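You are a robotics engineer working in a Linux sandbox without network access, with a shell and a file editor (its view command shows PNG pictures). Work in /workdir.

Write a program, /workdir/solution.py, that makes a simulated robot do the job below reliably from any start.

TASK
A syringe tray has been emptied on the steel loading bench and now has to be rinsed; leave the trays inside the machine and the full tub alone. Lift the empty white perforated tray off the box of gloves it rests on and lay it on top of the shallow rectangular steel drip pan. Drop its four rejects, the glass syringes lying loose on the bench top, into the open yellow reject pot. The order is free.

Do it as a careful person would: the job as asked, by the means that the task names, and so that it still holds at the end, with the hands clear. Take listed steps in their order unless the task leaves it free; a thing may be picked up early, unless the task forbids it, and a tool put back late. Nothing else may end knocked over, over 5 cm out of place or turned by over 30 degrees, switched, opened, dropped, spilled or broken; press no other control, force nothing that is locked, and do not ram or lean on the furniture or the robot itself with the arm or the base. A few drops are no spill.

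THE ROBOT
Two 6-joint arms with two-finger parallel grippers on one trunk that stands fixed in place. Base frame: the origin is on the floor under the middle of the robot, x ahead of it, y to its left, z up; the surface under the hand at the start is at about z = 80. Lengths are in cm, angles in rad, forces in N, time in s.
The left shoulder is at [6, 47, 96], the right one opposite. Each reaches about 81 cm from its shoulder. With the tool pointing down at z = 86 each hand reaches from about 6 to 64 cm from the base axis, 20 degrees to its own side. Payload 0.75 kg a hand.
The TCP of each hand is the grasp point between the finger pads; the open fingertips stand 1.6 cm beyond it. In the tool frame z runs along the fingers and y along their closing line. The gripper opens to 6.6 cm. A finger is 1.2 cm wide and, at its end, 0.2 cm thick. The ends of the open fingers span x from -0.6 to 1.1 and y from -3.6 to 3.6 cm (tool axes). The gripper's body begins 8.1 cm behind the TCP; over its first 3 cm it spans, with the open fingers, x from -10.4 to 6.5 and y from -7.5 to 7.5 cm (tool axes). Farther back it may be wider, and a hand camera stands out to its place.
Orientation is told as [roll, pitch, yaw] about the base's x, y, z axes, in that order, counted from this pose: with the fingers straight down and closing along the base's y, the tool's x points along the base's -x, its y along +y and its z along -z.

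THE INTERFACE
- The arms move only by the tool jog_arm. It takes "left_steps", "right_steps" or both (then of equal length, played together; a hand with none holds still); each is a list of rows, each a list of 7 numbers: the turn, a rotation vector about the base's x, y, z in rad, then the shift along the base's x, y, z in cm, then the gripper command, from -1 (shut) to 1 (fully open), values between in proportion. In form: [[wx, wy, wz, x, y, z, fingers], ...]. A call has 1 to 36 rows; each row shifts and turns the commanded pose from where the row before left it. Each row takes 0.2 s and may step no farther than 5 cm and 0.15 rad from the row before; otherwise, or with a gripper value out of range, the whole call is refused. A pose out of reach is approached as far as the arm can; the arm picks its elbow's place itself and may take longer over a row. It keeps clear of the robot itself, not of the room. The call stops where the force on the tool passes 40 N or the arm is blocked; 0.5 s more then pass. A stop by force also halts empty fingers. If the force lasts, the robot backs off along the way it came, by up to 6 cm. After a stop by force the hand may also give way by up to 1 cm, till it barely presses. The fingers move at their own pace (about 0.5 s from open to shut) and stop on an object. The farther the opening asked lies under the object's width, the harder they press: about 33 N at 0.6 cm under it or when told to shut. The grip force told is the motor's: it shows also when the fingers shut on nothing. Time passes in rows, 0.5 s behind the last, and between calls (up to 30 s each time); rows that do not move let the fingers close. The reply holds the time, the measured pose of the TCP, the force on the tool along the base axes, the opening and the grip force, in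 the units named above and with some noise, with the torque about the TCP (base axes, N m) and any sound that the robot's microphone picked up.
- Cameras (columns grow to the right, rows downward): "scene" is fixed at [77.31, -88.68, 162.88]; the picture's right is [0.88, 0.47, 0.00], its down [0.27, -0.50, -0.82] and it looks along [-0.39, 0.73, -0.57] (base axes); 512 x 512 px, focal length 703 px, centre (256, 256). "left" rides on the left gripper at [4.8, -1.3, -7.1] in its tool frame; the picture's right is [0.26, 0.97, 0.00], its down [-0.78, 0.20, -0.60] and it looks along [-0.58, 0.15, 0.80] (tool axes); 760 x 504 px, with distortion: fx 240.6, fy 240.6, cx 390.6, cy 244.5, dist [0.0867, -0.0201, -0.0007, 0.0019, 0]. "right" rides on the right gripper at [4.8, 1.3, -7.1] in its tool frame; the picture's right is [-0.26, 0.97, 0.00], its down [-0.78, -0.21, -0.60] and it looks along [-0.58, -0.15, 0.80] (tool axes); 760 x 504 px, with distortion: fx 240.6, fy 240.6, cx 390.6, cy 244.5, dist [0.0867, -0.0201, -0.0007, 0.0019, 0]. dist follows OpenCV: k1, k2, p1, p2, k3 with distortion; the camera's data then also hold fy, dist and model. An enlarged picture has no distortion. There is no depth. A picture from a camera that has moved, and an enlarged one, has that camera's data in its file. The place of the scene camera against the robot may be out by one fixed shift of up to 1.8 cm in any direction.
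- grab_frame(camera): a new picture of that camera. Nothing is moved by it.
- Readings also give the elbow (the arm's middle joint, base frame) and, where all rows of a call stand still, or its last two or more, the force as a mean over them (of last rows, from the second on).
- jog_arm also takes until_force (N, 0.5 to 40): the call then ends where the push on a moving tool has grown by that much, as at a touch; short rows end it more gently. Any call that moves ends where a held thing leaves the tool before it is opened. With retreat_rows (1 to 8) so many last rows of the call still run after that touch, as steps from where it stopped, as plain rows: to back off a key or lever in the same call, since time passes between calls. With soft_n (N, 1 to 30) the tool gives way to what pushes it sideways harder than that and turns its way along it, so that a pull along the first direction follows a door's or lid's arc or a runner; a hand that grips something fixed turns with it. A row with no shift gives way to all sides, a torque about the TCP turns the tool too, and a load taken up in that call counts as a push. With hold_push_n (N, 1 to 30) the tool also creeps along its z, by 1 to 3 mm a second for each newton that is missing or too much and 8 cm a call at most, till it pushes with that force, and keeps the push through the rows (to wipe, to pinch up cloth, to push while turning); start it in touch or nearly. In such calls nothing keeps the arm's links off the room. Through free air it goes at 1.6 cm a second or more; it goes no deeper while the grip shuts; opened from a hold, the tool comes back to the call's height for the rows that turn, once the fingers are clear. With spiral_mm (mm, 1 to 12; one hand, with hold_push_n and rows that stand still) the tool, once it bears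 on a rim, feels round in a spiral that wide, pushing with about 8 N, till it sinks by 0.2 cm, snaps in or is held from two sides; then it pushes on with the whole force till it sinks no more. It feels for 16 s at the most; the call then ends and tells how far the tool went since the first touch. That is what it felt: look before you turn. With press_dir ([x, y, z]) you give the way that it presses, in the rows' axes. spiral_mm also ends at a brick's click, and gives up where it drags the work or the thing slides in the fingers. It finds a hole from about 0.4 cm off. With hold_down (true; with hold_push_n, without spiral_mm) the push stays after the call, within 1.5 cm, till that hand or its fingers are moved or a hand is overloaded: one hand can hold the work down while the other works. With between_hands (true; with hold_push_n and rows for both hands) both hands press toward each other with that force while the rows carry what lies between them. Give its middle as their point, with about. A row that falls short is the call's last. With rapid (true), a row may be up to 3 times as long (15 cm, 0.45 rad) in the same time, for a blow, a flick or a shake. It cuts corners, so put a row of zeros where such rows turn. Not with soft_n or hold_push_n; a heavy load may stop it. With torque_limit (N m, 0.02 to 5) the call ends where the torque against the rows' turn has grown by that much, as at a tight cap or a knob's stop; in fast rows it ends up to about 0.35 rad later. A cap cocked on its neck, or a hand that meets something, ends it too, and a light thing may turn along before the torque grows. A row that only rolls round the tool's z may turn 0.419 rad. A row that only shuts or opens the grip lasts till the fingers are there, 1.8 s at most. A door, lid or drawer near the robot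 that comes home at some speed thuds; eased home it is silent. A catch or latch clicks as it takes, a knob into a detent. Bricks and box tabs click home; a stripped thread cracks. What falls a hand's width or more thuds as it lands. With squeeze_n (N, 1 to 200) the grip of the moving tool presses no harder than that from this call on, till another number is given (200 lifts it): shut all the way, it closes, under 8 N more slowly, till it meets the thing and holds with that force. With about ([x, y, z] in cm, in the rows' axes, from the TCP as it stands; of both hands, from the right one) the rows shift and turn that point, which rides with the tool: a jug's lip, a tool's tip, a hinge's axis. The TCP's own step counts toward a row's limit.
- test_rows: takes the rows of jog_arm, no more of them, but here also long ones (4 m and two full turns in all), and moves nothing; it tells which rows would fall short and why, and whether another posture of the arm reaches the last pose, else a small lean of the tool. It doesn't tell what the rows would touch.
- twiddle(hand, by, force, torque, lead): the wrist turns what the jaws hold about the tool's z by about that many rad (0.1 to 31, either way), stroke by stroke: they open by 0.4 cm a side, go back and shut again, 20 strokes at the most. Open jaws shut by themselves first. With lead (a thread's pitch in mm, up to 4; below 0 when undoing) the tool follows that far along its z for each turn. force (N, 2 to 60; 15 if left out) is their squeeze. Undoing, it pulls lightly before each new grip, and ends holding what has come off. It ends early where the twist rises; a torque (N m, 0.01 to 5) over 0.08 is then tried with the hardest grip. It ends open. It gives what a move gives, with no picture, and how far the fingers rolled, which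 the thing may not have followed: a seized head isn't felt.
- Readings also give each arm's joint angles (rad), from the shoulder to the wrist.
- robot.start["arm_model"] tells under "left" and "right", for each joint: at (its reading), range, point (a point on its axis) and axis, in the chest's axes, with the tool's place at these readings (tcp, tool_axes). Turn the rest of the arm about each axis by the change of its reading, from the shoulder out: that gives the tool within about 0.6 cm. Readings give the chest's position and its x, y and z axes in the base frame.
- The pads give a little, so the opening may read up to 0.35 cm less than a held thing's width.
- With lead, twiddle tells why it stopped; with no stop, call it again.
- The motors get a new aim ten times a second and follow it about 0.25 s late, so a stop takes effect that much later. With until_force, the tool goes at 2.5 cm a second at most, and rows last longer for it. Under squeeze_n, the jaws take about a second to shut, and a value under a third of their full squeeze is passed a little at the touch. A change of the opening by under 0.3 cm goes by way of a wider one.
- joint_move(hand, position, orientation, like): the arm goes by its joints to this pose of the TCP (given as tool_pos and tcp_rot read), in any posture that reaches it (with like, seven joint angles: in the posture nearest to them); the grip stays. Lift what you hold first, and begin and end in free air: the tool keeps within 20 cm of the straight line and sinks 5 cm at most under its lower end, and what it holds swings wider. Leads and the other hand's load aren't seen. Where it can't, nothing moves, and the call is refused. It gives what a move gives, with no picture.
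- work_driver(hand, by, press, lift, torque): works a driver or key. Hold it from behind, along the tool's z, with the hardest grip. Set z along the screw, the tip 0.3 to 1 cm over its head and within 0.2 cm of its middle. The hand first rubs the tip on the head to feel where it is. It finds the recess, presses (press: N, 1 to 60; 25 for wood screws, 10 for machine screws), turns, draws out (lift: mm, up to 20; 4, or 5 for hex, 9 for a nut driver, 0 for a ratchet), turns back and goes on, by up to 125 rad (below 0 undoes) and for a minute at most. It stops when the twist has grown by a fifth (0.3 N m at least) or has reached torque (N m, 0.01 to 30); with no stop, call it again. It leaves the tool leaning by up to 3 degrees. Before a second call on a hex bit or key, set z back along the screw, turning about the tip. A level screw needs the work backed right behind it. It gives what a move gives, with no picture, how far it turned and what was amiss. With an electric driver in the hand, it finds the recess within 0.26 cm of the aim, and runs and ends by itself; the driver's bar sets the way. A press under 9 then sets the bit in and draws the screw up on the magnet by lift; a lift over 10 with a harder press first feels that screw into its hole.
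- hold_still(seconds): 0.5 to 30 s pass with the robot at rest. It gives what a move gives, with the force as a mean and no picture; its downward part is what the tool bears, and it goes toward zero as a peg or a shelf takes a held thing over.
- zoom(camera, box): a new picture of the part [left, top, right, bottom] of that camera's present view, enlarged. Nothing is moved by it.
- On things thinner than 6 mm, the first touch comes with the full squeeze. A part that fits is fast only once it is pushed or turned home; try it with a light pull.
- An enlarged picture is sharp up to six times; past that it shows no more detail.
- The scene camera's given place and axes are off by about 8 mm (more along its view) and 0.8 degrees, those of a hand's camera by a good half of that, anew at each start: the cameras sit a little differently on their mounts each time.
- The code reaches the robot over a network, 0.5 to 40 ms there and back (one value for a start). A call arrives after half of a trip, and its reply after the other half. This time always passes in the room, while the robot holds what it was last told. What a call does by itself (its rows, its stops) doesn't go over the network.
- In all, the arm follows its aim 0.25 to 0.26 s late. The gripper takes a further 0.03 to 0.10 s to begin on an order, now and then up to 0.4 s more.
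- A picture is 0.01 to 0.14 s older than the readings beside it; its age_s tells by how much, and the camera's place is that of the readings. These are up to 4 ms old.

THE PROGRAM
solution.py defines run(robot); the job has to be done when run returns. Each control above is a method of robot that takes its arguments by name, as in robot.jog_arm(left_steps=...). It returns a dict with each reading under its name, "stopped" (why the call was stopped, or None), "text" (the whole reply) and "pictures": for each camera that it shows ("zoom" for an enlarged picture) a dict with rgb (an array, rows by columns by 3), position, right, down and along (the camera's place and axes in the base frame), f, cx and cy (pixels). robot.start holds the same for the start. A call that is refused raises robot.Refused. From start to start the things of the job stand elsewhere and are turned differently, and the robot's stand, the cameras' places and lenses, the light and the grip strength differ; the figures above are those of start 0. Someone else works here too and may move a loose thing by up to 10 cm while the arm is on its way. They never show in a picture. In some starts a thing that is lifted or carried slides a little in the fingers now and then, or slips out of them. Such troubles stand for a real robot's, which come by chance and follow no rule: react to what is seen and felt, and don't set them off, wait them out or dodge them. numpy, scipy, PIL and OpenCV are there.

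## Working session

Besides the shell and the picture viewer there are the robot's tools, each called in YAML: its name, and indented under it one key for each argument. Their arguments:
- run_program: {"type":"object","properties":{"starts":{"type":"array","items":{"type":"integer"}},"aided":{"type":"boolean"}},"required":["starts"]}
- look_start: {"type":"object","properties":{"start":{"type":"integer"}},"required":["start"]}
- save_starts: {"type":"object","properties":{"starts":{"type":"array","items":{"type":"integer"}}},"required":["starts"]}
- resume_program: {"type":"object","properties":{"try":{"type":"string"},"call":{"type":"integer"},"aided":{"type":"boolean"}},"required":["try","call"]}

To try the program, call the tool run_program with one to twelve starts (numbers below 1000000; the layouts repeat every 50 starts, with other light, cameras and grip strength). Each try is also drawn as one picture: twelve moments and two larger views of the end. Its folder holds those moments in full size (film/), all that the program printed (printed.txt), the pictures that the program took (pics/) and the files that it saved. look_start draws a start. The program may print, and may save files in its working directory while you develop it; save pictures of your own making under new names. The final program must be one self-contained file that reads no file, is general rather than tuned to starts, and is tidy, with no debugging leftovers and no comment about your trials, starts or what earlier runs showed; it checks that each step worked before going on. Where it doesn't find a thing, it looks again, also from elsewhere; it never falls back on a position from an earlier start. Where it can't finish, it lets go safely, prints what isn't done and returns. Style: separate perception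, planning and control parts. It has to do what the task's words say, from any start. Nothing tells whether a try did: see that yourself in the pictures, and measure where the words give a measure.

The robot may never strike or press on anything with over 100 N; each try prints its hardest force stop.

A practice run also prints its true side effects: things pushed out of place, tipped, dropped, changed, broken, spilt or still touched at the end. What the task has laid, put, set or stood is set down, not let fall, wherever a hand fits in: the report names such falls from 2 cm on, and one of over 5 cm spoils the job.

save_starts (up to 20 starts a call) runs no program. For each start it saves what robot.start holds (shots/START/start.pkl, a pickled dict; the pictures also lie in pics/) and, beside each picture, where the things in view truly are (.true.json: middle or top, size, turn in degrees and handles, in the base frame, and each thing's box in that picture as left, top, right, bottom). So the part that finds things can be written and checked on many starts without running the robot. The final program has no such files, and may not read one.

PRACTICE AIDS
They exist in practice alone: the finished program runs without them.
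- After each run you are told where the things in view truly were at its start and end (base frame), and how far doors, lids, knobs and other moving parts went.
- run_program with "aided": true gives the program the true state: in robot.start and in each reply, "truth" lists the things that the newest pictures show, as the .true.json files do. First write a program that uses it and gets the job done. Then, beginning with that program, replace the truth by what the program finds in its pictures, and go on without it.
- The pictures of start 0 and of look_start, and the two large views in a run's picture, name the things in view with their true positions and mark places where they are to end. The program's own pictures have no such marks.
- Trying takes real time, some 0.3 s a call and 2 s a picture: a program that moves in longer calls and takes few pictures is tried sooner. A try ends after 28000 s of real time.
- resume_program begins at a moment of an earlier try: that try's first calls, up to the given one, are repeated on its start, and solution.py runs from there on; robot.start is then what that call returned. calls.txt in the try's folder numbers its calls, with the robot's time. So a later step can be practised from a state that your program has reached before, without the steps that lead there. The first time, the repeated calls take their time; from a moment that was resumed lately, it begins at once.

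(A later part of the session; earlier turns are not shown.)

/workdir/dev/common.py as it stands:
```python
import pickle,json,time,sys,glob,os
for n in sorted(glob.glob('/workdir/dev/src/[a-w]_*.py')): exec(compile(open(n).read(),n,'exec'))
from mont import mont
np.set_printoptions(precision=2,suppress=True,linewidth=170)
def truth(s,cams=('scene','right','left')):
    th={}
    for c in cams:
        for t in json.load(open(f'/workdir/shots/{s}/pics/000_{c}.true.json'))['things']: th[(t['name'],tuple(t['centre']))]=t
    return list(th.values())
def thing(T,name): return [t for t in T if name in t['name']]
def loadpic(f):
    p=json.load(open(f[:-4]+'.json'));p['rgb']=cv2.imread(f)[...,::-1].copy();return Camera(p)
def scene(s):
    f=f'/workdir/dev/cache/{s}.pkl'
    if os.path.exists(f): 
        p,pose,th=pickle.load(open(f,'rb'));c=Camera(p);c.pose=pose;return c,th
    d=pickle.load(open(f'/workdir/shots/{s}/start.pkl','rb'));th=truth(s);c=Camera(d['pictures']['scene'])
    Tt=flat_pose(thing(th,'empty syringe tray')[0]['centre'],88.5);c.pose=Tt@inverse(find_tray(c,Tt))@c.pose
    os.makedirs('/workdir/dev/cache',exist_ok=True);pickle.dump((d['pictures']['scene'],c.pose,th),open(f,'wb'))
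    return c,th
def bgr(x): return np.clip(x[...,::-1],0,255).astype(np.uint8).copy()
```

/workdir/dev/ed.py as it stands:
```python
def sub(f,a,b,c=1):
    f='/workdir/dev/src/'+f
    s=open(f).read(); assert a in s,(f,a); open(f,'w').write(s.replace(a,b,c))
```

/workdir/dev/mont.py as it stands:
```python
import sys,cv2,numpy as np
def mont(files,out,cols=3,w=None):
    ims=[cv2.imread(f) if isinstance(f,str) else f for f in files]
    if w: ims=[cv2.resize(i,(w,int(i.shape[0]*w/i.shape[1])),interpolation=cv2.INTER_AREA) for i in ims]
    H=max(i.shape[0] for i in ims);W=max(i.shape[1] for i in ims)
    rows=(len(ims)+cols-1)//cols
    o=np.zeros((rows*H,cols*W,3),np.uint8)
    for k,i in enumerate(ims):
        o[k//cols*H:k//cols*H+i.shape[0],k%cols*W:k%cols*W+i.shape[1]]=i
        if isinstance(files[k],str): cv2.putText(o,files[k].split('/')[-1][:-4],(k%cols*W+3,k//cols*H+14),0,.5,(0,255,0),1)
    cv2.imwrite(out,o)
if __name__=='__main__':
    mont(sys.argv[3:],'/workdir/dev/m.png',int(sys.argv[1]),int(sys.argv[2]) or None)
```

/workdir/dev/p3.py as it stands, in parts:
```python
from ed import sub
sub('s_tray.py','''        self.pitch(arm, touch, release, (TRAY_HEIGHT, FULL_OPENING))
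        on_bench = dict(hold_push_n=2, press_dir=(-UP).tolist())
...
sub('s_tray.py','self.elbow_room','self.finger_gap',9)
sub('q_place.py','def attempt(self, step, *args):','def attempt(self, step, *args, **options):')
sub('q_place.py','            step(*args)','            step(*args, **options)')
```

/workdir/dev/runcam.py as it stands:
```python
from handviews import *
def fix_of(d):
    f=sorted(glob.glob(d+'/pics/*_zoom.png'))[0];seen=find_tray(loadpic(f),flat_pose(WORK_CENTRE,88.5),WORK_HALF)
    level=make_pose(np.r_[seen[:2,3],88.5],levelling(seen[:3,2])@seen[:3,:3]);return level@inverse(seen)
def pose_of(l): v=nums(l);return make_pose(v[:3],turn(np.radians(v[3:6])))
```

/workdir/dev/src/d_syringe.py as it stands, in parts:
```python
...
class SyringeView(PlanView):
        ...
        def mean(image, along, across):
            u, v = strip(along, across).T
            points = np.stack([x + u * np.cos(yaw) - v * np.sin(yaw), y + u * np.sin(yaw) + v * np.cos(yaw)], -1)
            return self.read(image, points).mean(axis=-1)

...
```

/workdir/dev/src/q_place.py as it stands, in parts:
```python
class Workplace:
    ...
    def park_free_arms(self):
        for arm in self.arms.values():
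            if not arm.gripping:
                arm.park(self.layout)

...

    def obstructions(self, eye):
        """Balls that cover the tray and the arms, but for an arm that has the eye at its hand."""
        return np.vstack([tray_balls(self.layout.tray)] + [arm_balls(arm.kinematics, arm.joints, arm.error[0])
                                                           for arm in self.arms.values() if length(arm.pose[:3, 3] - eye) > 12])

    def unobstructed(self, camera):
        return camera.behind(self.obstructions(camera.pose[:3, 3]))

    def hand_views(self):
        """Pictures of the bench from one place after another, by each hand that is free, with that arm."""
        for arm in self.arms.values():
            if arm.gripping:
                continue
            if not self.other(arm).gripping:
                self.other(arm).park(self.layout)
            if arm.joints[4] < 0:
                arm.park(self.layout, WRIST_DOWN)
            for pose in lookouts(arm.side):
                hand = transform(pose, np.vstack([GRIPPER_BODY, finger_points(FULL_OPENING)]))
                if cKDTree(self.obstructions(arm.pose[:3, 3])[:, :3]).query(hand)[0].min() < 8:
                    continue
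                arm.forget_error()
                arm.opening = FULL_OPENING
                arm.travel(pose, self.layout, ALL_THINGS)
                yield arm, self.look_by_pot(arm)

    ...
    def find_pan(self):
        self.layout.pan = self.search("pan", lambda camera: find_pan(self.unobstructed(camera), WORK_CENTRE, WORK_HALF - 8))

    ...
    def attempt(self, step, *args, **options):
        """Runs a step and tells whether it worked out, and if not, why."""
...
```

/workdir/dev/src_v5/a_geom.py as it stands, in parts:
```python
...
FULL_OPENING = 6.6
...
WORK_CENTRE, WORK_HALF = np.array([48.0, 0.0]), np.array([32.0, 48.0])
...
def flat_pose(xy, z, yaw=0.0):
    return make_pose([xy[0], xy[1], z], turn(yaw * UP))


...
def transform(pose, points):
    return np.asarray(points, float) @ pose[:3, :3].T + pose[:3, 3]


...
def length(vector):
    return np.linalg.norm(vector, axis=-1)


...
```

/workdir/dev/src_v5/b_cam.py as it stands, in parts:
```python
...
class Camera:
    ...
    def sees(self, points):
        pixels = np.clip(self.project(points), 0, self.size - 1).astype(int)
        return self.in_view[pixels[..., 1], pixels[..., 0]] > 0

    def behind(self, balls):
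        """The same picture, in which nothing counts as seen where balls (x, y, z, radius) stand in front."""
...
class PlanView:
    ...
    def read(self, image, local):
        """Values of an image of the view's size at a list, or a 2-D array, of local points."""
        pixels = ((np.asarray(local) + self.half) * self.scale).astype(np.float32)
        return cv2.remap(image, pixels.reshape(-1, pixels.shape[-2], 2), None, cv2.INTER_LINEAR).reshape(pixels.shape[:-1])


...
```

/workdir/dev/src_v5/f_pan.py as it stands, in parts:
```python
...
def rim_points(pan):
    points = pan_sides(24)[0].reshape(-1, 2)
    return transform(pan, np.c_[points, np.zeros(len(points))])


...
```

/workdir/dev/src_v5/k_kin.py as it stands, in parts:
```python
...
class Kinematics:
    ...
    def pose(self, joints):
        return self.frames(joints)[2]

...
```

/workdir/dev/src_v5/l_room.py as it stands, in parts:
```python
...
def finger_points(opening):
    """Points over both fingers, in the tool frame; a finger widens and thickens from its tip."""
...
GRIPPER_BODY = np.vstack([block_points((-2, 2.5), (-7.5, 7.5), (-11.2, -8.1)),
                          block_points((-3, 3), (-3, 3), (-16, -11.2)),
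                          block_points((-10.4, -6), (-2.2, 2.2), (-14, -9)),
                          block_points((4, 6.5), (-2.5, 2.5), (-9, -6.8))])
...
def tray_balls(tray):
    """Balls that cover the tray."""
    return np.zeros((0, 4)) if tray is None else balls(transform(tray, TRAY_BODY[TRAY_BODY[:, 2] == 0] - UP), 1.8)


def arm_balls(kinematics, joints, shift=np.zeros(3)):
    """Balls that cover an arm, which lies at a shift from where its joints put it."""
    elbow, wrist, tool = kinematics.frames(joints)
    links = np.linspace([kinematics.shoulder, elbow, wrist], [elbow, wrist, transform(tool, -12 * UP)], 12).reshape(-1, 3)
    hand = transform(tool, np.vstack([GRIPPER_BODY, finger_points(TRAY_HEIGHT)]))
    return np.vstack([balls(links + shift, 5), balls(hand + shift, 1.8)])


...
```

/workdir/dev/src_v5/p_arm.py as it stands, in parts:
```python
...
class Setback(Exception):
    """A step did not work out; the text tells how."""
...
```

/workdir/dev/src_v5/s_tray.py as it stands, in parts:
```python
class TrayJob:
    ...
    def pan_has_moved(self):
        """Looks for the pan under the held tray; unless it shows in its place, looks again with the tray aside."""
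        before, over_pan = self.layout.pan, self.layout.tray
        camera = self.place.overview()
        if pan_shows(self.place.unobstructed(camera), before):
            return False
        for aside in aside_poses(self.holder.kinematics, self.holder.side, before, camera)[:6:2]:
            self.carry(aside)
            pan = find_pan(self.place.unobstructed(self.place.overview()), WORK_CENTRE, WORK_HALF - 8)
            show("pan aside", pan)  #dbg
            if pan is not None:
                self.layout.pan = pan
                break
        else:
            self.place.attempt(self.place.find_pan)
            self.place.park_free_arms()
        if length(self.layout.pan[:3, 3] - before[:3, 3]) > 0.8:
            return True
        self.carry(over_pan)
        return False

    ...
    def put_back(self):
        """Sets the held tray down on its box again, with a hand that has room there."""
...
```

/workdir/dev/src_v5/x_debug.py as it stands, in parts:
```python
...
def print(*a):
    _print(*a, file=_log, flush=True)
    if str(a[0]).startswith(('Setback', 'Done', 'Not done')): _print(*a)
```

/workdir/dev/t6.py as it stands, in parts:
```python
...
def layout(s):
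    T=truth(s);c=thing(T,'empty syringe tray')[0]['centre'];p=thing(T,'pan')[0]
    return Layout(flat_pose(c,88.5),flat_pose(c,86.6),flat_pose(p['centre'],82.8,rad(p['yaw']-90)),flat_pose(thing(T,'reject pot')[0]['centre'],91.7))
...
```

```bash
cd /workdir/dev; grep -E "pan|pot in survey" ../runs/022_start38/log.txt | cut -c1-110| tail -16; ls ../runs/022_start38/pics/*left.png | tail -5; python3 mont.py 4 400 $(ls ../runs/022_start38/pics/*left.png | tail -4)
```

```text
      pan (array([ 49.26, -12.15,  82.8 ]), array([ 0. ,  0. , 37.4]))
      pan fit 0.4 [0.92 0.89 0.9  0.94]
      pan (array([ 49.25, -12.15,  82.8 ]), array([ 0. ,  0. , 37.5]))
      pan shows [0.   0.   0.02 0.12] 0.125213623046875
      pan aside None
      pan aside None
      pan aside None
      pan None
      pan None
      pot in survey (array([30.35, 21.25, 92.68]), array([0., 0., 0.]))
      pan fit 0.2 [0.97 0.09 0.47 0.01]
      pan None
      pot in survey None
      pan fit 0.2 [0.2  0.21 0.04 0.99]
      pan None
Setback: the pan is nowhere to be seen
../runs/022_start38/pics/000_left.png
../runs/022_start38/pics/019_left.png
../runs/022_start38/pics/024_left.png
../runs/022_start38/pics/077_left.png
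../runs/022_start38/pics/080_left.png
```

View /workdir/dev/m.png

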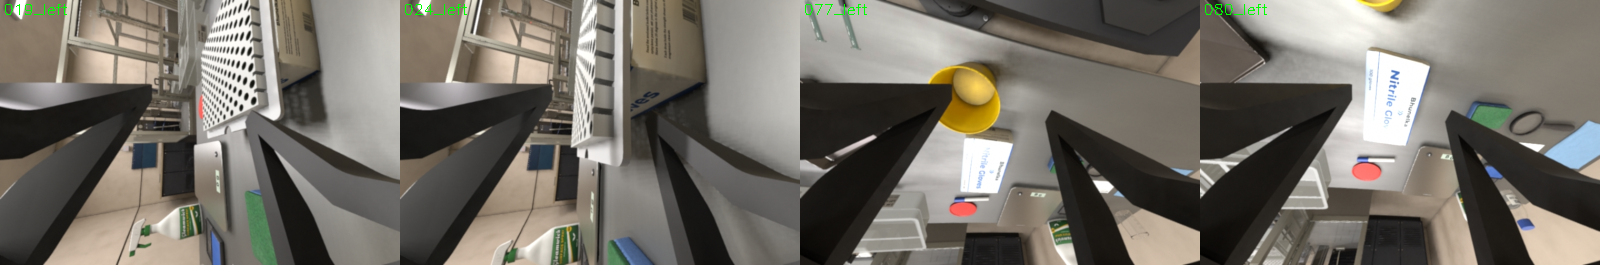

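```bash
cd /workdir/dev; cat > t39.py <<'E'
from runcam import *
import common
common.print=lambda *a:None
from t29 import lay
seen={}
for d in sorted(glob.glob('/workdir/runs/0[12]*_start*')):
    s=int(d.split('start')[1])
    if s in seen: continue
    t=thing(truth(s%50),'drip pan')[0];P=flat_pose(t['centre'],82.8,np.radians(t.get('turn',0)+90))
    c=loadpic(d+'/pics/000_scene.png');seen[s]=c.sees(rim_points(P)).mean()
print(len(seen),{s:round(float(v),2) for s,v in seen.items() if v<1})
for d in sorted(glob.glob('/workdir/runs/020_start*')):
    s=int(d.split('start')[1]);t=thing(truth(s%50),'drip pan')[0]
    c=loadpic(sorted(glob.glob(d+'/pics/*_right.png'))[1]);p=find_pan(c,WORK_CENTRE,WORK_HALF-8);print(s,t['centre'][:2],None if p is None else p[:2,3]-t['centre'][:2])
E
python3 t39.py
```

```text
58 {2005: 0.9}
2005 [52.6, -18.7] [-2.38  2.88]
2009 [50.0, -11.9] [0.57 2.39]
2010 [46.7, -7.9] [-1.8  -0.66]
2011 [47.8, -7.9] [ 0.98 -2.23]
2012 [56.5, -13.7] [-0.24  0.5 ]
2013 [54.2, 5.5] [-0.87 -0.15]
2014 [45.3, -2.5] None
2015 [47.2, -1.9] [-0.54  0.27]
2016 [55.3, 2.5] None
2017 [56.4, -9.7] [ 0.25 -0.4 ]
2018 [52.9, -1.1] [-1.81 -0.41]
38 [48.3, -10.2] [-0.68  1.45]
```

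```bash
cd /workdir/dev; cat > /tmp/e.py <<'E'
from ed import sub
sub('q_place.py','''                hand = transform(pose, np.vstack([GRIPPER_BODY, finger_points(FULL_OPENING)]))
                if cKDTree(self.obstructions(arm.pose[:3, 3])[:, :3]).query(hand)[0].min() < 8:
                    continue
''','')
s=open('src/q_place.py').read()
a=s.index('    def obstructions');b=s.index('    def hand_views')
s=s[:a]+'''    def unobstructed(self, camera):
        """A picture without what the tray and the arms hide; a hand's own arm is behind its camera."""
        arms = [arm for arm in self.arms.values() if length(arm.pose[:3, 3] - camera.pose[:3, 3]) > 12]
        covers = [arm_balls(arm.kinematics, arm.joints, arm.error[0]) for arm in arms]
        return camera.behind(np.vstack([tray_balls(self.layout.tray), *covers]))

'''+s[b:]
open('src/q_place.py','w').write(s)
sub('s_tray.py','''        else:
            self.place.attempt(self.place.find_pan)
            self.place.park_free_arms()
''','''        else:
            if sum(self.tries.values()) < 2:
                self.put_back()
                raise Setback("the pan cannot be seen with the tray in hand")
''')
E
PYTHONPATH=. python3 /tmp/e.py; sed -i "s/^MODES = .*/MODES = {7283: 'nopan', 1773: 'nopan', 5456: 'nopan'}/" e8.py; ./build.sh e8.py; cp -r src src_v6
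```

```text
1705 ../solution.py
```

run_program:
  starts: [38,2009,2011]

```text
start 38: the program ran to its end; ended at 263 s after 163 calls; force stops 0; side effects: none; picture: runs/023_start38/film.png
truly, at the start (base frame, cm): empty syringe tray middle [52.0, 28.0, 87.5], turned -90.0 degrees; steel drip pan middle [48.3, -10.2, 81.4], turned 128.0 degrees; sound sample syringe middle [25.9, 2.0, 80.5], turned -90.0 degrees; reject pot middle [31.1, 22.7, 85.9], turned -169.0 degrees; sound sample syringe middle [25.9, -3.0, 80.5], turned -90.0 degrees; sound sample syringe middle [25.9, -8.0, 80.5], turned -90.0 degrees; cracked sample syringe middle [25.9, -13.0, 80.5], turned -90.0 degrees; tip cap middle [22.5, -8.0, 80.4], turned -90.0 degrees; tip cap middle [22.5, -13.0, 80.4], turned -90.0 degrees; tip cap middle [22.5, -3.0, 80.4], turned -90.0 degrees; tip cap middle [22.5, 2.0, 80.4], turned -90.0 degrees; box of nitrile gloves middle [52.0, 28.0, 83.3], turned 0.0 degrees; right bench drawer middle [37.8, -14.8, 67.3], slid to 0.0 (shut 0.0, open 34.0)
truly, at the end (base frame, cm): empty syringe tray middle [47.0, -6.7, 83.7], turned -83.0 degrees; steel drip pan middle [48.3, -10.2, 81.4], turned 128.0 degrees; sound sample syringe middle [25.9, 2.0, 80.5], turned -90.0 degrees; reject pot middle [31.1, 22.7, 85.9], turned -169.0 degrees; sound sample syringe middle [25.9, -3.0, 80.5], turned -90.0 degrees; sound sample syringe middle [25.9, -8.0, 80.5], turned -90.0 degrees; cracked sample syringe middle [25.9, -13.0, 80.5], turned -90.0 degrees; sponge middle [51.0, 55.0, 81.6]
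truly, parts that move: right bench drawer slides from 0 (shut) to 340 (open) mm: 0 at the start, 0 to 0 on the way, 0 at the end; tare button slides from 0 (shut) to 2 (open) mm: -0 at the start, -0 to -0 on the way, -0 at the end
Setback MODE nopan
Setback: the pan cannot be seen with the tray in hand
Not done: only 0 of the 4 syringes are known to be in the pot.

start 2009: the program ran to its end; ended at 274 s after 184 calls; force stops 0; side effects: none; picture: runs/023_start2009/film.png
truly, at the start (base frame, cm): empty syringe tray middle [52.0, 23.0, 87.5], turned -90.0 degrees; steel drip pan middle [50.0, -11.9, 81.4], turned -28.0 degrees; sound sample syringe middle [25.9, -3.0, 80.5], turned -90.0 degrees; reject pot middle [28.8, 20.9, 85.9], turned 123.0 degrees; sound sample syringe middle [25.9, -8.0, 80.5], turned -90.0 degrees; sound sample syringe middle [25.9, -13.0, 80.5], turned -90.0 degrees; cracked sample syringe middle [25.9, -18.0, 80.5], turned -90.0 degrees; tip cap middle [22.5, -18.0, 80.4], turned -90.0 degrees; tip cap middle [22.5, -13.0, 80.4], turned -90.0 degrees; tip cap middle [22.5, -8.0, 80.4], turned -90.0 degrees; magnifying glass middle [51.5, 69.5, 80.9], turned -85.0 degrees; tip cap middle [22.5, -3.0, 80.4], turned -90.0 degrees; sponge middle [51.0, 50.0, 81.6]; batch card middle [63.0, 72.0, 80.0], turned -86.0 degrees; left bench drawer middle [37.8, 69.0, 67.3], slid to 0.0 (shut 0.0, open 34.0); wiping cloth middle [57.8, 91.8, 80.1]
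truly, at the end (base frame, cm): empty syringe tray middle [49.1, -7.5, 83.7], turned -77.0 degrees; steel drip pan middle [50.6, -11.4, 81.4], turned -28.0 degrees; sound sample syringe middle [25.9, -3.0, 80.5], turned -90.0 degrees; reject pot middle [28.8, 20.9, 85.9], turned 123.0 degrees; sound sample syringe middle [25.9, -8.0, 80.5], turned -90.0 degrees; sound sample syringe middle [25.9, -13.0, 80.5], turned -90.0 degrees; cracked sample syringe middle [25.9, -18.0, 80.5], turned -90.0 degrees; sponge middle [51.0, 50.0, 81.6]
truly, parts that move: left bench drawer slides from 0 (shut) to 340 (open) mm: 0 at the start, 0 to 0 on the way, 0 at the end; tare button slides from 0 (shut) to 2 (open) mm: -0 at the start, -0 to -0 on the way, -0 at the end; right bench drawer slides from 0 (shut) to 340 (open) mm: 0 at the start, 0 to 0 on the way, 0 at the end
Setback MODE nopan
Setback: the pan cannot be seen with the tray in hand
Setback: the tray does not come to rest on the pan
Setback: the tray does not come to rest on the pan
Not done: only 0 of the 4 syringes are known to be in the pot.

start 2011: the program ran to its end; ended at 265 s after 164 calls; force stops 0; side effects: none; picture: runs/023_start2011/film.png
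truly, at the start (base frame, cm): empty syringe tray middle [57.0, 28.0, 87.5], turned -90.0 degrees; steel drip pan middle [47.8, -7.9, 81.4], turned 73.0 degrees; sound sample syringe middle [30.9, 2.0, 80.5], turned -90.0 degrees; reject pot middle [32.3, 23.7, 85.9], turned 80.0 degrees; sound sample syringe middle [30.9, -3.0, 80.5], turned -90.0 degrees; sound sample syringe middle [30.9, -8.0, 80.5], turned -90.0 degrees; cracked sample syringe middle [30.9, -13.0, 80.5], turned -90.0 degrees; tip cap middle [27.5, -8.0, 80.4], turned -90.0 degrees; tip cap middle [27.5, -3.0, 80.4], turned -90.0 degrees; tip cap middle [27.5, -13.0, 80.4], turned -90.0 degrees; tip cap middle [27.5, 2.0, 80.4], turned -90.0 degrees; magnifying glass middle [56.5, 74.5, 80.9], turned -85.0 degrees; sponge middle [56.0, 55.0, 81.6]; left bench drawer middle [42.9, 74.0, 67.3], slid to 0.0 (shut 0.0, open 34.0)
truly, at the end (base frame, cm): empty syringe tray middle [47.6, -7.3, 83.7], turned -73.0 degrees; steel drip pan middle [47.8, -7.9, 81.4], turned 73.0 degrees; reject pot middle [32.3, 23.7, 85.9], turned 80.0 degrees; sound sample syringe middle [30.9, -3.0, 80.5], turned -90.0 degrees; sound sample syringe middle [30.9, -8.0, 80.5], turned -90.0 degrees; cracked sample syringe middle [30.9, -13.0, 80.5], turned -90.0 degrees; sponge middle [56.0, 55.0, 81.6]
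truly, parts that move: left bench drawer slides from 0 (shut) to 340 (open) mm: 0 at the start, 0 to 0 on the way, 0 at the end; tare button slides from 0 (shut) to 2 (open) mm: -0 at the start, -0 to -0 on the way, -0 at the end; right bench drawer slides from 0 (shut) to 340 (open) mm: 0 at the start, 0 to 0 on the way, 0 at the end
Setback MODE nopan
Setback: the pan cannot be seen with the tray in hand
Not done: only 0 of the 4 syringes are known to be in the pot.
```

```bash
cd /workdir/dev && cat build.sh && ./build.sh final && wc /workdir/solution.py && python3 -c "import ast;ast.parse(open('/workdir/solution.py').read())" && sed -n 1,520p /workdir/solution.py
```

```text
#!/bin/bash
cd /workdir/dev
if [ "$1" = final ]; then cat src/[a-w]_*.py | grep -v '#dbg$' > ../solution.py; else cat src/[a-x]_*.py $1 > ../solution.py; fi
python3 -c "import ast;ast.parse(open('/workdir/solution.py').read())" && wc -l ../solution.py
1636 ../solution.py
 1636  9268 79400 /workdir/solution.py
import copy
import itertools

import cv2
import numpy as np
from scipy.optimize import least_squares, minimize
from scipy.spatial import cKDTree
from scipy.spatial.transform import Rotation

# Lengths are in cm and angles in rad. A pose is a 4 x 4 matrix in the base frame.
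BENCH_Z = 80.0
BOX_HALF, BOX_HEIGHT = np.array([10.75, 6.1]), 6.6
PAN_HALF, PAN_HEIGHT = np.array([8.5, 10.0]), 2.8
POT_RADIUS, POT_FOOT_RADIUS, POT_HEIGHT = 5.4, 4.35, 11.7
TRAY_HALF, TRAY_FLANGE, TRAY_HEIGHT = np.array([10.6, 12.0]), np.array([1.17, 1.75]), 1.9
HOLE_GRID, HOLE_PITCH = np.array([16, 20]), np.array([1.16, 1.01])
SYRINGE_LENGTH, SYRINGE_Z = 7.6, BENCH_Z + 0.45
STAND_EDGE = np.array([17.0, 83.5])
FINGER_TIP = 1.6
FULL_OPENING = 6.6
HOVER, HOVER_OPENING, DROP_OPENING = 6.0, 5.6, 2.2
PINCH_DEPTH, PINCH_DIP = 4.9, np.radians(12)
PINCH_STEPS = (8, 8.5), (7.5, 0), (0, 0)
FINGER_GAP = 2.2
FRAME_DOUBT = 6.0
BARREL_WIDTH = 0.67
LAYING_TILT, RELEASE_DIP = np.radians(11), np.radians(26)
WRIST_DOWN, WRIST_UP = np.eye(6)[4], -np.eye(6)[4]
PARKED = np.array([-0.3, -0.4, 2.2, 0.0, 0.0, 0.0])
ALL_THINGS = ("bench", "stand", "pot", "pan", "box", "tray")
BESIDE_TRAY = ALL_THINGS[:-1]
REJECTS = 4
WORK_CENTRE, WORK_HALF = np.array([48.0, 0.0]), np.array([32.0, 48.0])
HANDOVER_XY, HANDOVER_Z = np.array([50.0, 0.0]), BENCH_Z + 24
EMPTY_WIDTH = 0.25
GRASP_STYLES = list(itertools.product((0, np.pi), np.radians([0, -15, 15, -30, 30]),
                                      np.radians([0, -8, 8, -16, 16]), np.radians([0, -15, 15])))
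UP = np.array([0.0, 0.0, 1.0])
TOOL_DOWN = np.diag([-1.0, 1.0, -1.0])


# --------------------------------------------------------------------------- geometry

def turn(vector):
    return Rotation.from_rotvec(np.asarray(vector, float)).as_matrix()


def turn_vector(matrix):
    return Rotation.from_matrix(matrix).as_rotvec()


def make_pose(position, axes=np.eye(3)):
    pose = np.eye(4)
    pose[:3, :3], pose[:3, 3] = axes, position
    return pose


def flat_pose(xy, z, yaw=0.0):
    return make_pose([xy[0], xy[1], z], turn(yaw * UP))


def shifted(pose, shift):
    return make_pose(pose[:3, 3] + shift, pose[:3, :3])


def turned_about(pose, point, vector):
    axes = turn(vector)
    return make_pose(point - axes @ point, axes) @ pose


def transform(pose, points):
    return np.asarray(points, float) @ pose[:3, :3].T + pose[:3, 3]


def inverse(pose):
    return np.linalg.inv(pose)


def length(vector):
    return np.linalg.norm(vector, axis=-1)


def heading(azimuth):
    return np.array([np.cos(azimuth), np.sin(azimuth), 0.0])


def azimuth_of(vector):
    return np.arctan2(vector[1], vector[0])


def wrap(angle, period=2 * np.pi):
    return (angle + period / 2) % period - period / 2


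def tilt_of(pose):
    return np.arccos(np.clip(pose[2, 2], -1, 1))


def levelling(normal):
    """The smallest rotation that turns a normal upright."""
    axis = np.cross(normal, UP)
    return turn(axis * np.arctan2(length(axis), normal[2]) / max(length(axis), 1e-9))


def tool_axes(azimuth, dip, roll=0.0):
    """Tool pointing along azimuth, dip under the horizon; at roll 0 its fingers close level."""
    return turn(azimuth * UP) @ turn([0, dip - np.pi / 2, 0]) @ TOOL_DOWN @ turn(roll * UP)


def pose_gap(start, end):
    """The shift and the rotation vector that lead from one pose to another."""
    return end[:3, 3] - start[:3, 3], turn_vector(end[:3, :3] @ start[:3, :3].T)


def nudged(pose, shift, rotation):
    """A pose shifted, and turned about its own origin."""
    return make_pose(pose[:3, 3] + shift, turn(rotation) @ pose[:3, :3])


# --------------------------------------------------------------------------- perception

class Camera:
    """A picture with the pose and the lens of the camera that took it."""

    def __init__(self, picture):
        self.rgb = np.asarray(picture["rgb"])[..., :3].astype(np.float32)
        u, _, vt = np.linalg.svd(np.array([picture[k] for k in ("right", "down", "along")], float).T)
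        self.pose = make_pose(picture["position"], u @ vt)
        self.focal = np.array([picture["f"], picture.get("fy", picture["f"])], float)
        self.centre = np.array([picture["cx"], picture["cy"]], float)
        self.dist = np.array(picture.get("dist", np.zeros(5)), float)
        self.size = np.array(self.rgb.shape[1::-1])
        self.in_view = np.pad(np.ones(self.size[::-1] - 2, np.uint8), 1)

    def project(self, points):
        """Pixels of points; those behind or far beside the camera get a negative column."""
        local = transform(inverse(self.pose), points)
        depth = np.maximum(local[..., 2], 1e-3)
        x, y = local[..., 0] / depth, local[..., 1] / depth
        beside = x * x + y * y > 3.5
        x, y = np.where(beside, 0, x), np.where(beside, 0, y)
        r2 = x * x + y * y
        k1, k2, p1, p2, k3 = self.dist
        gain = 1 + r2 * (k1 + r2 * (k2 + r2 * k3))
        pixels = np.stack([x * gain + 2 * p1 * x * y + p2 * (r2 + 2 * x * x),
                           y * gain + 2 * p2 * x * y + p1 * (r2 + 2 * y * y)], -1) * self.focal + self.centre
        return np.where(beside[..., None], -1e4, pixels)

    def rays(self, pixels):
        """Unit sight lines through pixels, in the base frame."""
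        flat = cv2.undistortPoints(((pixels - self.centre) / self.focal)[:, None], np.eye(3), self.dist)[:, 0]
        rays = np.c_[flat, np.ones(len(flat))] @ self.pose[:3, :3].T
        return rays / length(rays)[:, None]

    def sees(self, points):
        pixels = np.clip(self.project(points), 0, self.size - 1).astype(int)
        return self.in_view[pixels[..., 1], pixels[..., 0]] > 0

    def behind(self, balls):
        """The same picture, in which nothing counts as seen where balls (x, y, z, radius) stand in front."""
        camera = copy.copy(self)
        camera.in_view = self.in_view.copy()
        radii = balls[:, 3] * self.focal[0] / length(balls[:, :3] - self.pose[:3, 3])
        for (col, row), radius in zip(self.project(balls[:, :3]), radii):
            cv2.circle(camera.in_view, (int(col), int(row)), int(radius), 0, -1)
        return camera

    def sample(self, points, image=None):
        """Values of the picture (or of an image of its size) at a 2-D array of points."""
        pixels = (self.project(points) - 0.5).astype(np.float32)
        return cv2.remap(self.rgb if image is None else image, pixels, None, cv2.INTER_LINEAR,
                         borderMode=cv2.BORDER_REPLICATE)


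class PlanView:
    """A picture redrawn on the x-y plane of a pose, at `scale` pixels a cm."""

    def __init__(self, camera, plane, half, scale):
        self.plane, self.scale = plane, scale
        self.half = np.broadcast_to(np.asarray(half, float), 2)
        x, y = np.meshgrid(*[np.arange(-h, h, 1 / scale) for h in self.half])
        self.points = transform(plane, np.stack([x, y, np.zeros_like(x)], -1))
        self.rgb = camera.sample(self.points)
        self.seen = camera.sees(self.points)
        self.grey = self.rgb.mean(axis=2)

    def blur(self, image, sigma):
        return cv2.GaussianBlur(image, (0, 0), sigma * self.scale)

    def local(self, pixels):
        return np.asarray(pixels, float) / self.scale - self.half

    def world(self, local):
        local = np.atleast_2d(local)
        return transform(self.plane, np.c_[local, np.zeros(len(local))])

    def read(self, image, local):
        """Values of an image of the view's size at a list, or a 2-D array, of local points."""
        pixels = ((np.asarray(local) + self.half) * self.scale).astype(np.float32)
        return cv2.remap(image, pixels.reshape(-1, pixels.shape[-2], 2), None, cv2.INTER_LINEAR).reshape(pixels.shape[:-1])


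def climb(score, start, steps):
    """The place near a start where a score is highest; steps are the sizes of the first moves."""
    simplex = start + np.vstack([np.zeros(len(steps)), np.diag(steps)])
    return minimize(lambda place: -score(place), start, method="Nelder-Mead",
                    options=dict(initial_simplex=simplex, xatol=0.015, fatol=1e-3)).x


def peaks(score, radius, least):
    """Local maxima of an image as (column, row), to a fraction of a pixel, strongest first."""
    top = (score >= cv2.dilate(score, np.ones((2 * radius + 1,) * 2, np.uint8))) & (score > least)
    row, col = np.nonzero(top[1:-1, 1:-1])
    order = np.argsort(-score[row + 1, col + 1])
    row, col = row[order] + 1, col[order] + 1

    def offset(before, after):
        return 0.5 * (after - before) / np.maximum(2 * score[row, col] - before - after, 1e-9)

    return np.c_[col + offset(score[row, col - 1], score[row, col + 1]),
                 row + offset(score[row - 1, col], score[row + 1, col])]


def tray_holes():
    """Grid numbers of the tray's holes: every other node of the grid."""
    nodes = np.indices(HOLE_GRID).reshape(2, -1).T
    return nodes[nodes.sum(axis=1) % 2 == 1]


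def hole_places(numbers):
    return np.c_[(numbers - (HOLE_GRID - 1) / 2) * HOLE_PITCH, np.zeros(len(numbers))]


def hole_contrast(view):
    """How much darker each place of a plan view is than the ring around it."""
    core, ring = view.blur(view.grey, 0.25), view.blur(view.grey, 0.6)
    return np.where(view.seen, (ring - core) / (ring + 30), 0).astype(np.float32)


def grow_lattice(spots, seed, tree):
    """Numbers the spots that continue the staggered grid around a seed; None if there is none."""
    distance, near = tree.query(spots[seed], 5)
    if distance[1] < 1.0 or distance[4] > 2.1:
        return None
    arms = spots[near[1:]] - spots[seed]
    order = np.argsort(np.arctan2(arms[:, 1], arms[:, 0]))
    if length(arms[order[:2]] + arms[order[2:]]).max() > 0.2:
        return None
    members = np.r_[seed, near[1:][order]]
    numbers = np.array([[0, 0], [1, 1], [-1, 1], [-1, -1], [1, -1]], float)
    for _ in range(12):
        if len(members) < 15:
            affine = np.linalg.lstsq(np.c_[spots[members], np.ones(len(members))], numbers, rcond=None)[0]
            mapping = np.vstack([affine.T, [0, 0, 1]])
        else:
            mapping = cv2.findHomography(spots[members], numbers)[0]
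        if mapping is None:
            return None
        mapped = cv2.perspectiveTransform(spots[None], mapping)[0]
        diagonal = np.array([[1, 1], [1, -1]])
        nodes = np.round(mapped @ diagonal / 2) @ diagonal
        good = (length(mapped - nodes) < 0.22) & (cKDTree(numbers).query(nodes)[0] < 3.2)
        if good.sum() < 5:
            return None
        members, numbers = np.nonzero(good)[0], nodes[good]
    return members, numbers


def fit_grid_pose(camera, model, seen, plane):
    """Pose of flat model points, given where their sight lines cross a nearby plane."""
    local = transform(inverse(plane), seen)[:, :2]
    a, b = model[:, :2] - model[:, :2].mean(axis=0), local - local.mean(axis=0)
    yaw = np.arctan2((a[:, 0] * b[:, 1] - a[:, 1] * b[:, 0]).sum(), (a * b).sum())
    start = plane @ flat_pose(local.mean(axis=0) - (turn(yaw * UP) @ model.mean(axis=0))[:2], 0, yaw)
    eye, to_plane = transform(inverse(plane), camera.pose[:3, 3]), inverse(plane) @ start

    def misfit(step):
        rays = transform(to_plane @ make_pose(step[:3], turn(step[3:])), model) - eye
        return (eye[:2] - rays[:, :2] * eye[2] / rays[:, 2:] - local).ravel()

    fit = least_squares(misfit, np.zeros(6), loss="cauchy", f_scale=0.03, x_scale=[1, 1, 1, 0.1, 0.1, 0.1])
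    return start @ make_pose(fit.x[:3], turn(fit.x[3:])), np.median(length(fit.fun.reshape(-1, 2)))


def grid_offset(view):
    """The shift by whole holes that lays the tray's grid best over a plan view of a patch of it, and its score."""
    nodes = np.indices(2 * HOLE_GRID).reshape(2, -1).T - HOLE_GRID // 2
    grey, seen = [view.read(image, hole_places(nodes)[:, :2]).reshape(2 * HOLE_GRID)
                  for image in (view.blur(view.grey, 0.25), view.seen.astype(np.float32))]
    around = np.sort([np.roll(grey, step, axis) for step in (1, -1) for axis in (0, 1)], axis=0)
    # A hole that does not show counts for less where it is dark, as a hand may be in front.
    missing = np.where(around[2] > 0.45 * np.percentile(grey[seen > 0], 90), 0.03, 0.02)
    evidence = seen * (np.clip((around[1] - grey) / (around[1] + 30), -0.03, 0.15) - missing)
    score, *shift = max((evidence[tuple((tray_holes() + HOLE_GRID // 2 + [i, j]).T)].sum(), i, j)
                        for i in range(-7, 8) for j in range(-9, 10) if (i + j) % 2 == 0)
    return shift * HOLE_PITCH, score


def locate_grid(camera, view, spots, numbers):
    """Pose of the tray's top face from a numbered patch of its holes; None if the rest does not bear it out."""
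    fits = []
    for nodes in (numbers, numbers @ np.array([[0, 1], [-1, 0]])):
        nodes = nodes - nodes[np.argmin(length(nodes - nodes.mean(axis=0)))] + [7, 10]
        pose, misfit = fit_grid_pose(camera, hole_places(nodes), view.world(spots), view.plane)
        fits.append((tilt_of(inverse(view.plane) @ pose) + 3 * misfit, pose))
    view = PlanView(camera, min(fits, key=lambda fit: fit[0])[1], 24, 8)
    shift, score = grid_offset(view)
    holes, spots = hole_places(tray_holes()), view.local(peaks(hole_contrast(view), 4, 0.07))
    distance, nearest = cKDTree(holes[:, :2] + shift).query(spots)
    good = distance < 0.25
    if good.sum() < 30 or score < 5:
        return None
    pose, misfit = fit_grid_pose(camera, holes[nearest[good]], view.world(spots[good]), view.plane @ flat_pose(shift, 0))
    return pose if misfit < 0.08 else None


def find_tray(camera, guess, half=20):
    """Pose of the tray's top face (y along its length), sought about the plane of a guess."""
    if transform(inverse(guess), camera.pose[:3, 3])[2] < 1.5:
        return None
    view = PlanView(camera, guess, half, 8)
    spots = view.local(peaks(hole_contrast(view), 4, 0.07))
    if len(spots) < 30:
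        return None
    tree, tried = cKDTree(spots), np.zeros(len(spots), bool)
    for seed in np.argsort(length(spots)):
        lattice = None if tried[seed] else grow_lattice(spots, seed, tree)
        if lattice is None or len(lattice[0]) < 25:
            continue
        tried[lattice[0]] = True
        pose = locate_grid(camera, view, spots[lattice[0]], lattice[1])
        if pose is not None:
            return pose @ flat_pose([0, 0], 0, np.pi * (pose[:3, 0] @ guess[:3, 0] < 0))
    return None


def find_resting_tray(camera):
    """Pose of the tray that lies or leans on the stretch of bench that is worked on; those in the tubs do not count."""
    middle = np.r_[WORK_CENTRE, BENCH_Z + BOX_HEIGHT]
    for lean in ([0, 0, 0], [0.35, 0, 0], [-0.35, 0, 0], [0, 0.35, 0], [0, -0.35, 0]):
        tray = find_tray(camera, make_pose(middle + TRAY_HEIGHT * UP, turn(lean)), WORK_HALF)
        if tray is not None and np.all(np.abs(tray[:3, 3] - middle) < np.r_[WORK_HALF - [8, 0], 9]):
            return tray
    return None


def find_fingertip(camera, tray, expected):
    """How far the dark tip of a finger on the tray's top face lies from that of an expected tool pose; None if unseen."""
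    grasp = inverse(tray) @ expected
    along, tip = heading(azimuth_of(grasp[:3, 2]))[:2], transform(grasp, [0.25, 0, FINGER_TIP])[:2]
    view = PlanView(camera, tray @ flat_pose(tip, 0), 3.0, 10)
    places = transform(inverse(tray), view.points)[..., :2]
    face = ((cKDTree(hole_places(tray_holes())[:, :2]).query(places)[0] > 0.62)
            & np.all(np.abs(places) < TRAY_HALF - TRAY_FLANGE - 0.5, axis=-1))
    dark = places[face & (view.grey < 0.62 * np.percentile(view.grey[face], 80))] - tip
    if len(dark) < 15:
        return None
    depth = np.percentile(dark @ along, 99)
    end = dark[dark @ along > depth - 0.8].mean(axis=0)
    return tray[:3, :2] @ (end + (depth - end @ along) * along)

def green_excess(view, bluish):
    """How much greener each place of a plan view is than the surface around it; it may be so much bluish."""
    red, green, blue = np.log(view.blur(view.rgb, 0.12) + 25).transpose(2, 0, 1)
    excess = []
    for ratio in (green - red, green - blue):
        coded = np.clip(128 + 250 * ratio, 0, 255).astype(np.uint8)
        around = (cv2.medianBlur(coded, 2 * int(2 * view.scale) + 1).astype(np.float32) - 128) / 250
        excess.append(ratio - around)
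    pale = view.seen & (green - blue < 0.35)
    return np.where(pale, np.clip(np.minimum(excess[0], 2 * (excess[1] + bluish)), -0.03, 0.2), 0).astype(np.float32)


def strip(along, across):
    """A grid of points over a rectangle, given as two ranges."""
    return np.stack(np.meshgrid(np.arange(along[0], along[1] + 0.01, 0.2),
                                np.arange(across[0], across[1] + 0.01, 0.1)), -1).reshape(-1, 2)


class SyringeView(PlanView):
    """A plan view of the bench that tells how much a place (x, y, yaw towards the cap) looks like a syringe."""

    def __init__(self, camera, plane, half, bluish=0.0):
        super().__init__(camera, plane, half, 8)
        green, grey = green_excess(self, bluish), self.blur(self.grey, 0.12)
        usual = np.median(grey[self.seen]) if self.seen.any() else 0
        # A glint along the barrel takes the colour of the glass beside it.
        glint = grey > 1.15 * cv2.morphologyEx(grey, cv2.MORPH_OPEN, np.ones((5, 5), np.uint8))
        self.green = np.where(glint, cv2.morphologyEx(green, cv2.MORPH_CLOSE, np.ones((5, 5), np.uint8)), green)
        self.shade = np.where(self.seen, -np.log(np.maximum(grey + 25, 0.5 * (usual + 25))), -5).astype(np.float32)

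    def evidence(self, places):
        """Greenness of the barrel and darkness of the cap at each of some places."""
        x, y, yaw = np.atleast_2d(places).T[..., None]

        def mean(image, along, across):
            u, v = strip(along, across).T
            points = np.stack([x + u * np.cos(yaw) - v * np.sin(yaw), y + u * np.sin(yaw) + v * np.cos(yaw)], -1)
            return self.read(image, points).mean(axis=-1)

        def ridge(image, along):
            return mean(image, along, (-0.3, 0.3)) - (mean(image, along, (0.7, 1.0)) + mean(image, along, (-1.0, -0.7))) / 2

        cap = ridge(self.shade, (2.4, 3.6)) - 0.5 * ridge(self.shade, (4.1, 4.5)) - 0.5 * ridge(self.shade, (1.2, 1.8))
        return ridge(self.green, (-3.6, 1.8)), cap

    def likeness(self, places):
        barrel, cap = self.evidence(places)
        return barrel + 0.15 * np.minimum(cap, 15 * barrel)

    def fit(self, start):
        """The pose of the syringe that fits best near a place, with its evidence."""
        place = climb(lambda place: self.likeness(place)[0], start, [0.25, 0.25, 0.08])
        return self.plane @ flat_pose(place[:2], 0, place[2]), *np.ravel(self.evidence(place))

    def barrel_spots(self):
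        """Places and directions where a thin green bar shows."""
        reach = int(3 * self.scale)
        x, y = np.meshgrid(*[np.arange(-reach, reach + 1) / self.scale] * 2)
        yaws, scores = np.arange(0, np.pi, np.pi / 24), []
        for yaw in yaws:
            along, across = x * np.cos(yaw) + y * np.sin(yaw), y * np.cos(yaw) - x * np.sin(yaw)
            halves = []
            for half in (np.abs(along - 1.3) < 1.3, np.abs(along + 1.3) < 1.3):
                core, *sides = [(half & (np.abs(across - middle) < width)).astype(np.float32)
                                for middle, width in ((0, 0.35), (0.95, 0.25), (-0.95, 0.25))]
                halves += [cv2.filter2D(self.green, -1, core / core.sum() - side / side.sum()) for side in sides]
            scores.append(np.min(halves, axis=0))
        best = np.argmax(scores, axis=0)
        spots = peaks(np.max(scores, axis=0), int(0.7 * self.scale), 0.02)[:16]
        return [np.r_[self.local(spot), yaws[best[int(round(spot[1])), int(round(spot[0]))]]] for spot in spots]


def find_syringes(camera, centre, half):
    """Poses of the syringes lying on the bench around a centre; x points from the middle to the cap."""
    view, found = SyringeView(camera, flat_pose(centre, SYRINGE_Z), half), []
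    for x, y, yaw in view.barrel_spots():
        starts = [np.r_[[x, y] + slide * heading(way)[:2], way] for way in (yaw, yaw + np.pi)
                  for slide in np.arange(-1, 3.6, 0.5)]
        pose, barrel, cap = view.fit(starts[np.argmax(view.likeness(starts))])
        if 0.022 < barrel < 0.1 and 0.15 < cap < 1 and all(length(pose[:3, 3] - other[:3, 3]) > 0.8 for other in found):
            found.append(pose)
    return found


def track_syringe(camera, syringe, reach):
    """Pose of a syringe that is expected near a pose, pointing about the same way; None if there is none."""
    view = SyringeView(camera, syringe, reach + 5, 0.03)
    places = np.array(list(itertools.product(np.arange(-reach, reach + 0.1, 0.5), np.arange(-reach, reach + 0.1, 0.25),
                                             np.arange(-0.2, 0.21, 0.08))))
    pose, barrel, cap = view.fit(places[np.argmax(view.likeness(places) * (1 - 0.02 * places[:, 1] ** 2))])
    return pose if barrel > 0.025 and cap > 0.03 else None


def yellow_outline(camera):
    """Pixels on the outline of the largest patch of strong yellow, with its cut-off parts; None if there is none."""
    red, green, blue = cv2.GaussianBlur(camera.rgb, (0, 0), 0.8).transpose(2, 0, 1)
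    yellow = (green - blue > 0.45 * (green + 20)) & (green > 0.55 * red) & (green < 1.1 * red)
    mask = cv2.morphologyEx(yellow.astype(np.uint8), cv2.MORPH_OPEN, np.ones((3, 3), np.uint8))
    outlines = cv2.findContours(mask, cv2.RETR_EXTERNAL, cv2.CHAIN_APPROX_NONE)[0]
    largest = max(outlines, key=cv2.contourArea, default=None)
    if largest is None or cv2.contourArea(largest) < 400:
        return None
    area, tree = cv2.contourArea(largest), cKDTree(largest[:, 0])
    return np.vstack([part[:, 0] + 0.5 for part in outlines
                      if cv2.contourArea(part) > 0.05 * area and tree.query(part[:, 0])[0].min() < 0.5 * np.sqrt(area)])


def find_pot(camera, play=0.0):
    """Pose of the pot's rim, fitted to its silhouette; play (cm) is the doubt about the camera's height."""
    outline = yellow_outline(camera)
    if outline is None:
        return None
    eye, rays = camera.pose[:3, 3], camera.rays(outline)
    sight = rays.mean(axis=0) / length(rays.mean(axis=0))
    facing = levelling(sight)
    around = np.array([heading(angle) for angle in np.linspace(0, 2 * np.pi, 72, endpoint=False)])
    model = np.vstack([around * POT_RADIUS, around * POT_FOOT_RADIUS - POT_HEIGHT * UP])

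    def extent(lines):
        lines = lines @ facing.T
        return (lines / np.maximum(lines[:, 2:], 1e-3)) @ around.T

    def pose_at(step):
        return make_pose([step[0], step[1], BENCH_Z + POT_HEIGHT + play * step[2]], turn(0.05 * play * np.r_[step[3:], 0]))

    def overhang(step):
        rim = pose_at(step)
        return (extent(transform(rim, model) - eye).max(axis=0) - seen) * length(rim[:3, 3] - eye)

    def misfit(step):
        # Something in front of the pot can only make its silhouette smaller.
        gaps = overhang(step)
        return np.r_[np.where(gaps > 0, 0.3 * np.tanh(gaps / 0.3), gaps), 0.3 * step[2:]]

    seen = extent(rays).max(axis=0)
    if sight[2] > -0.1:
        return None
    starts = [eye + sight * (BENCH_Z + height - eye[2]) / sight[2] for height in (3, 7, 11)]
    fit = min((least_squares(misfit, np.r_[start[:2], 0, 0, 0]) for start in starts), key=lambda fit: fit.cost)
    gaps = overhang(fit.x)
    if np.mean(np.abs(gaps) < 0.3) < 0.45 or gaps.min() < -0.8:
        return None
    return make_pose(pose_at(fit.x)[:3, 3])


def pan_sides(count):
    """Points along the four sides of the pan's rim, and the outward normal at each."""
    normals = np.array([[1, 0], [0, 1], [-1, 0], [0, -1]], float)[:, None]
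    along = np.linspace(-0.85, 0.85, count)[None, :, None] * normals[..., ::-1]
    return (normals + along) * PAN_HALF, np.broadcast_to(normals, along.shape)


def rim_points(pan):
    points = pan_sides(24)[0].reshape(-1, 2)
    return transform(pan, np.c_[points, np.zeros(len(points))])


def search_pan(camera, centre, half):
    """Rough pose of the pan's rim: where a rectangle of dark walls stands out from the bench."""
```

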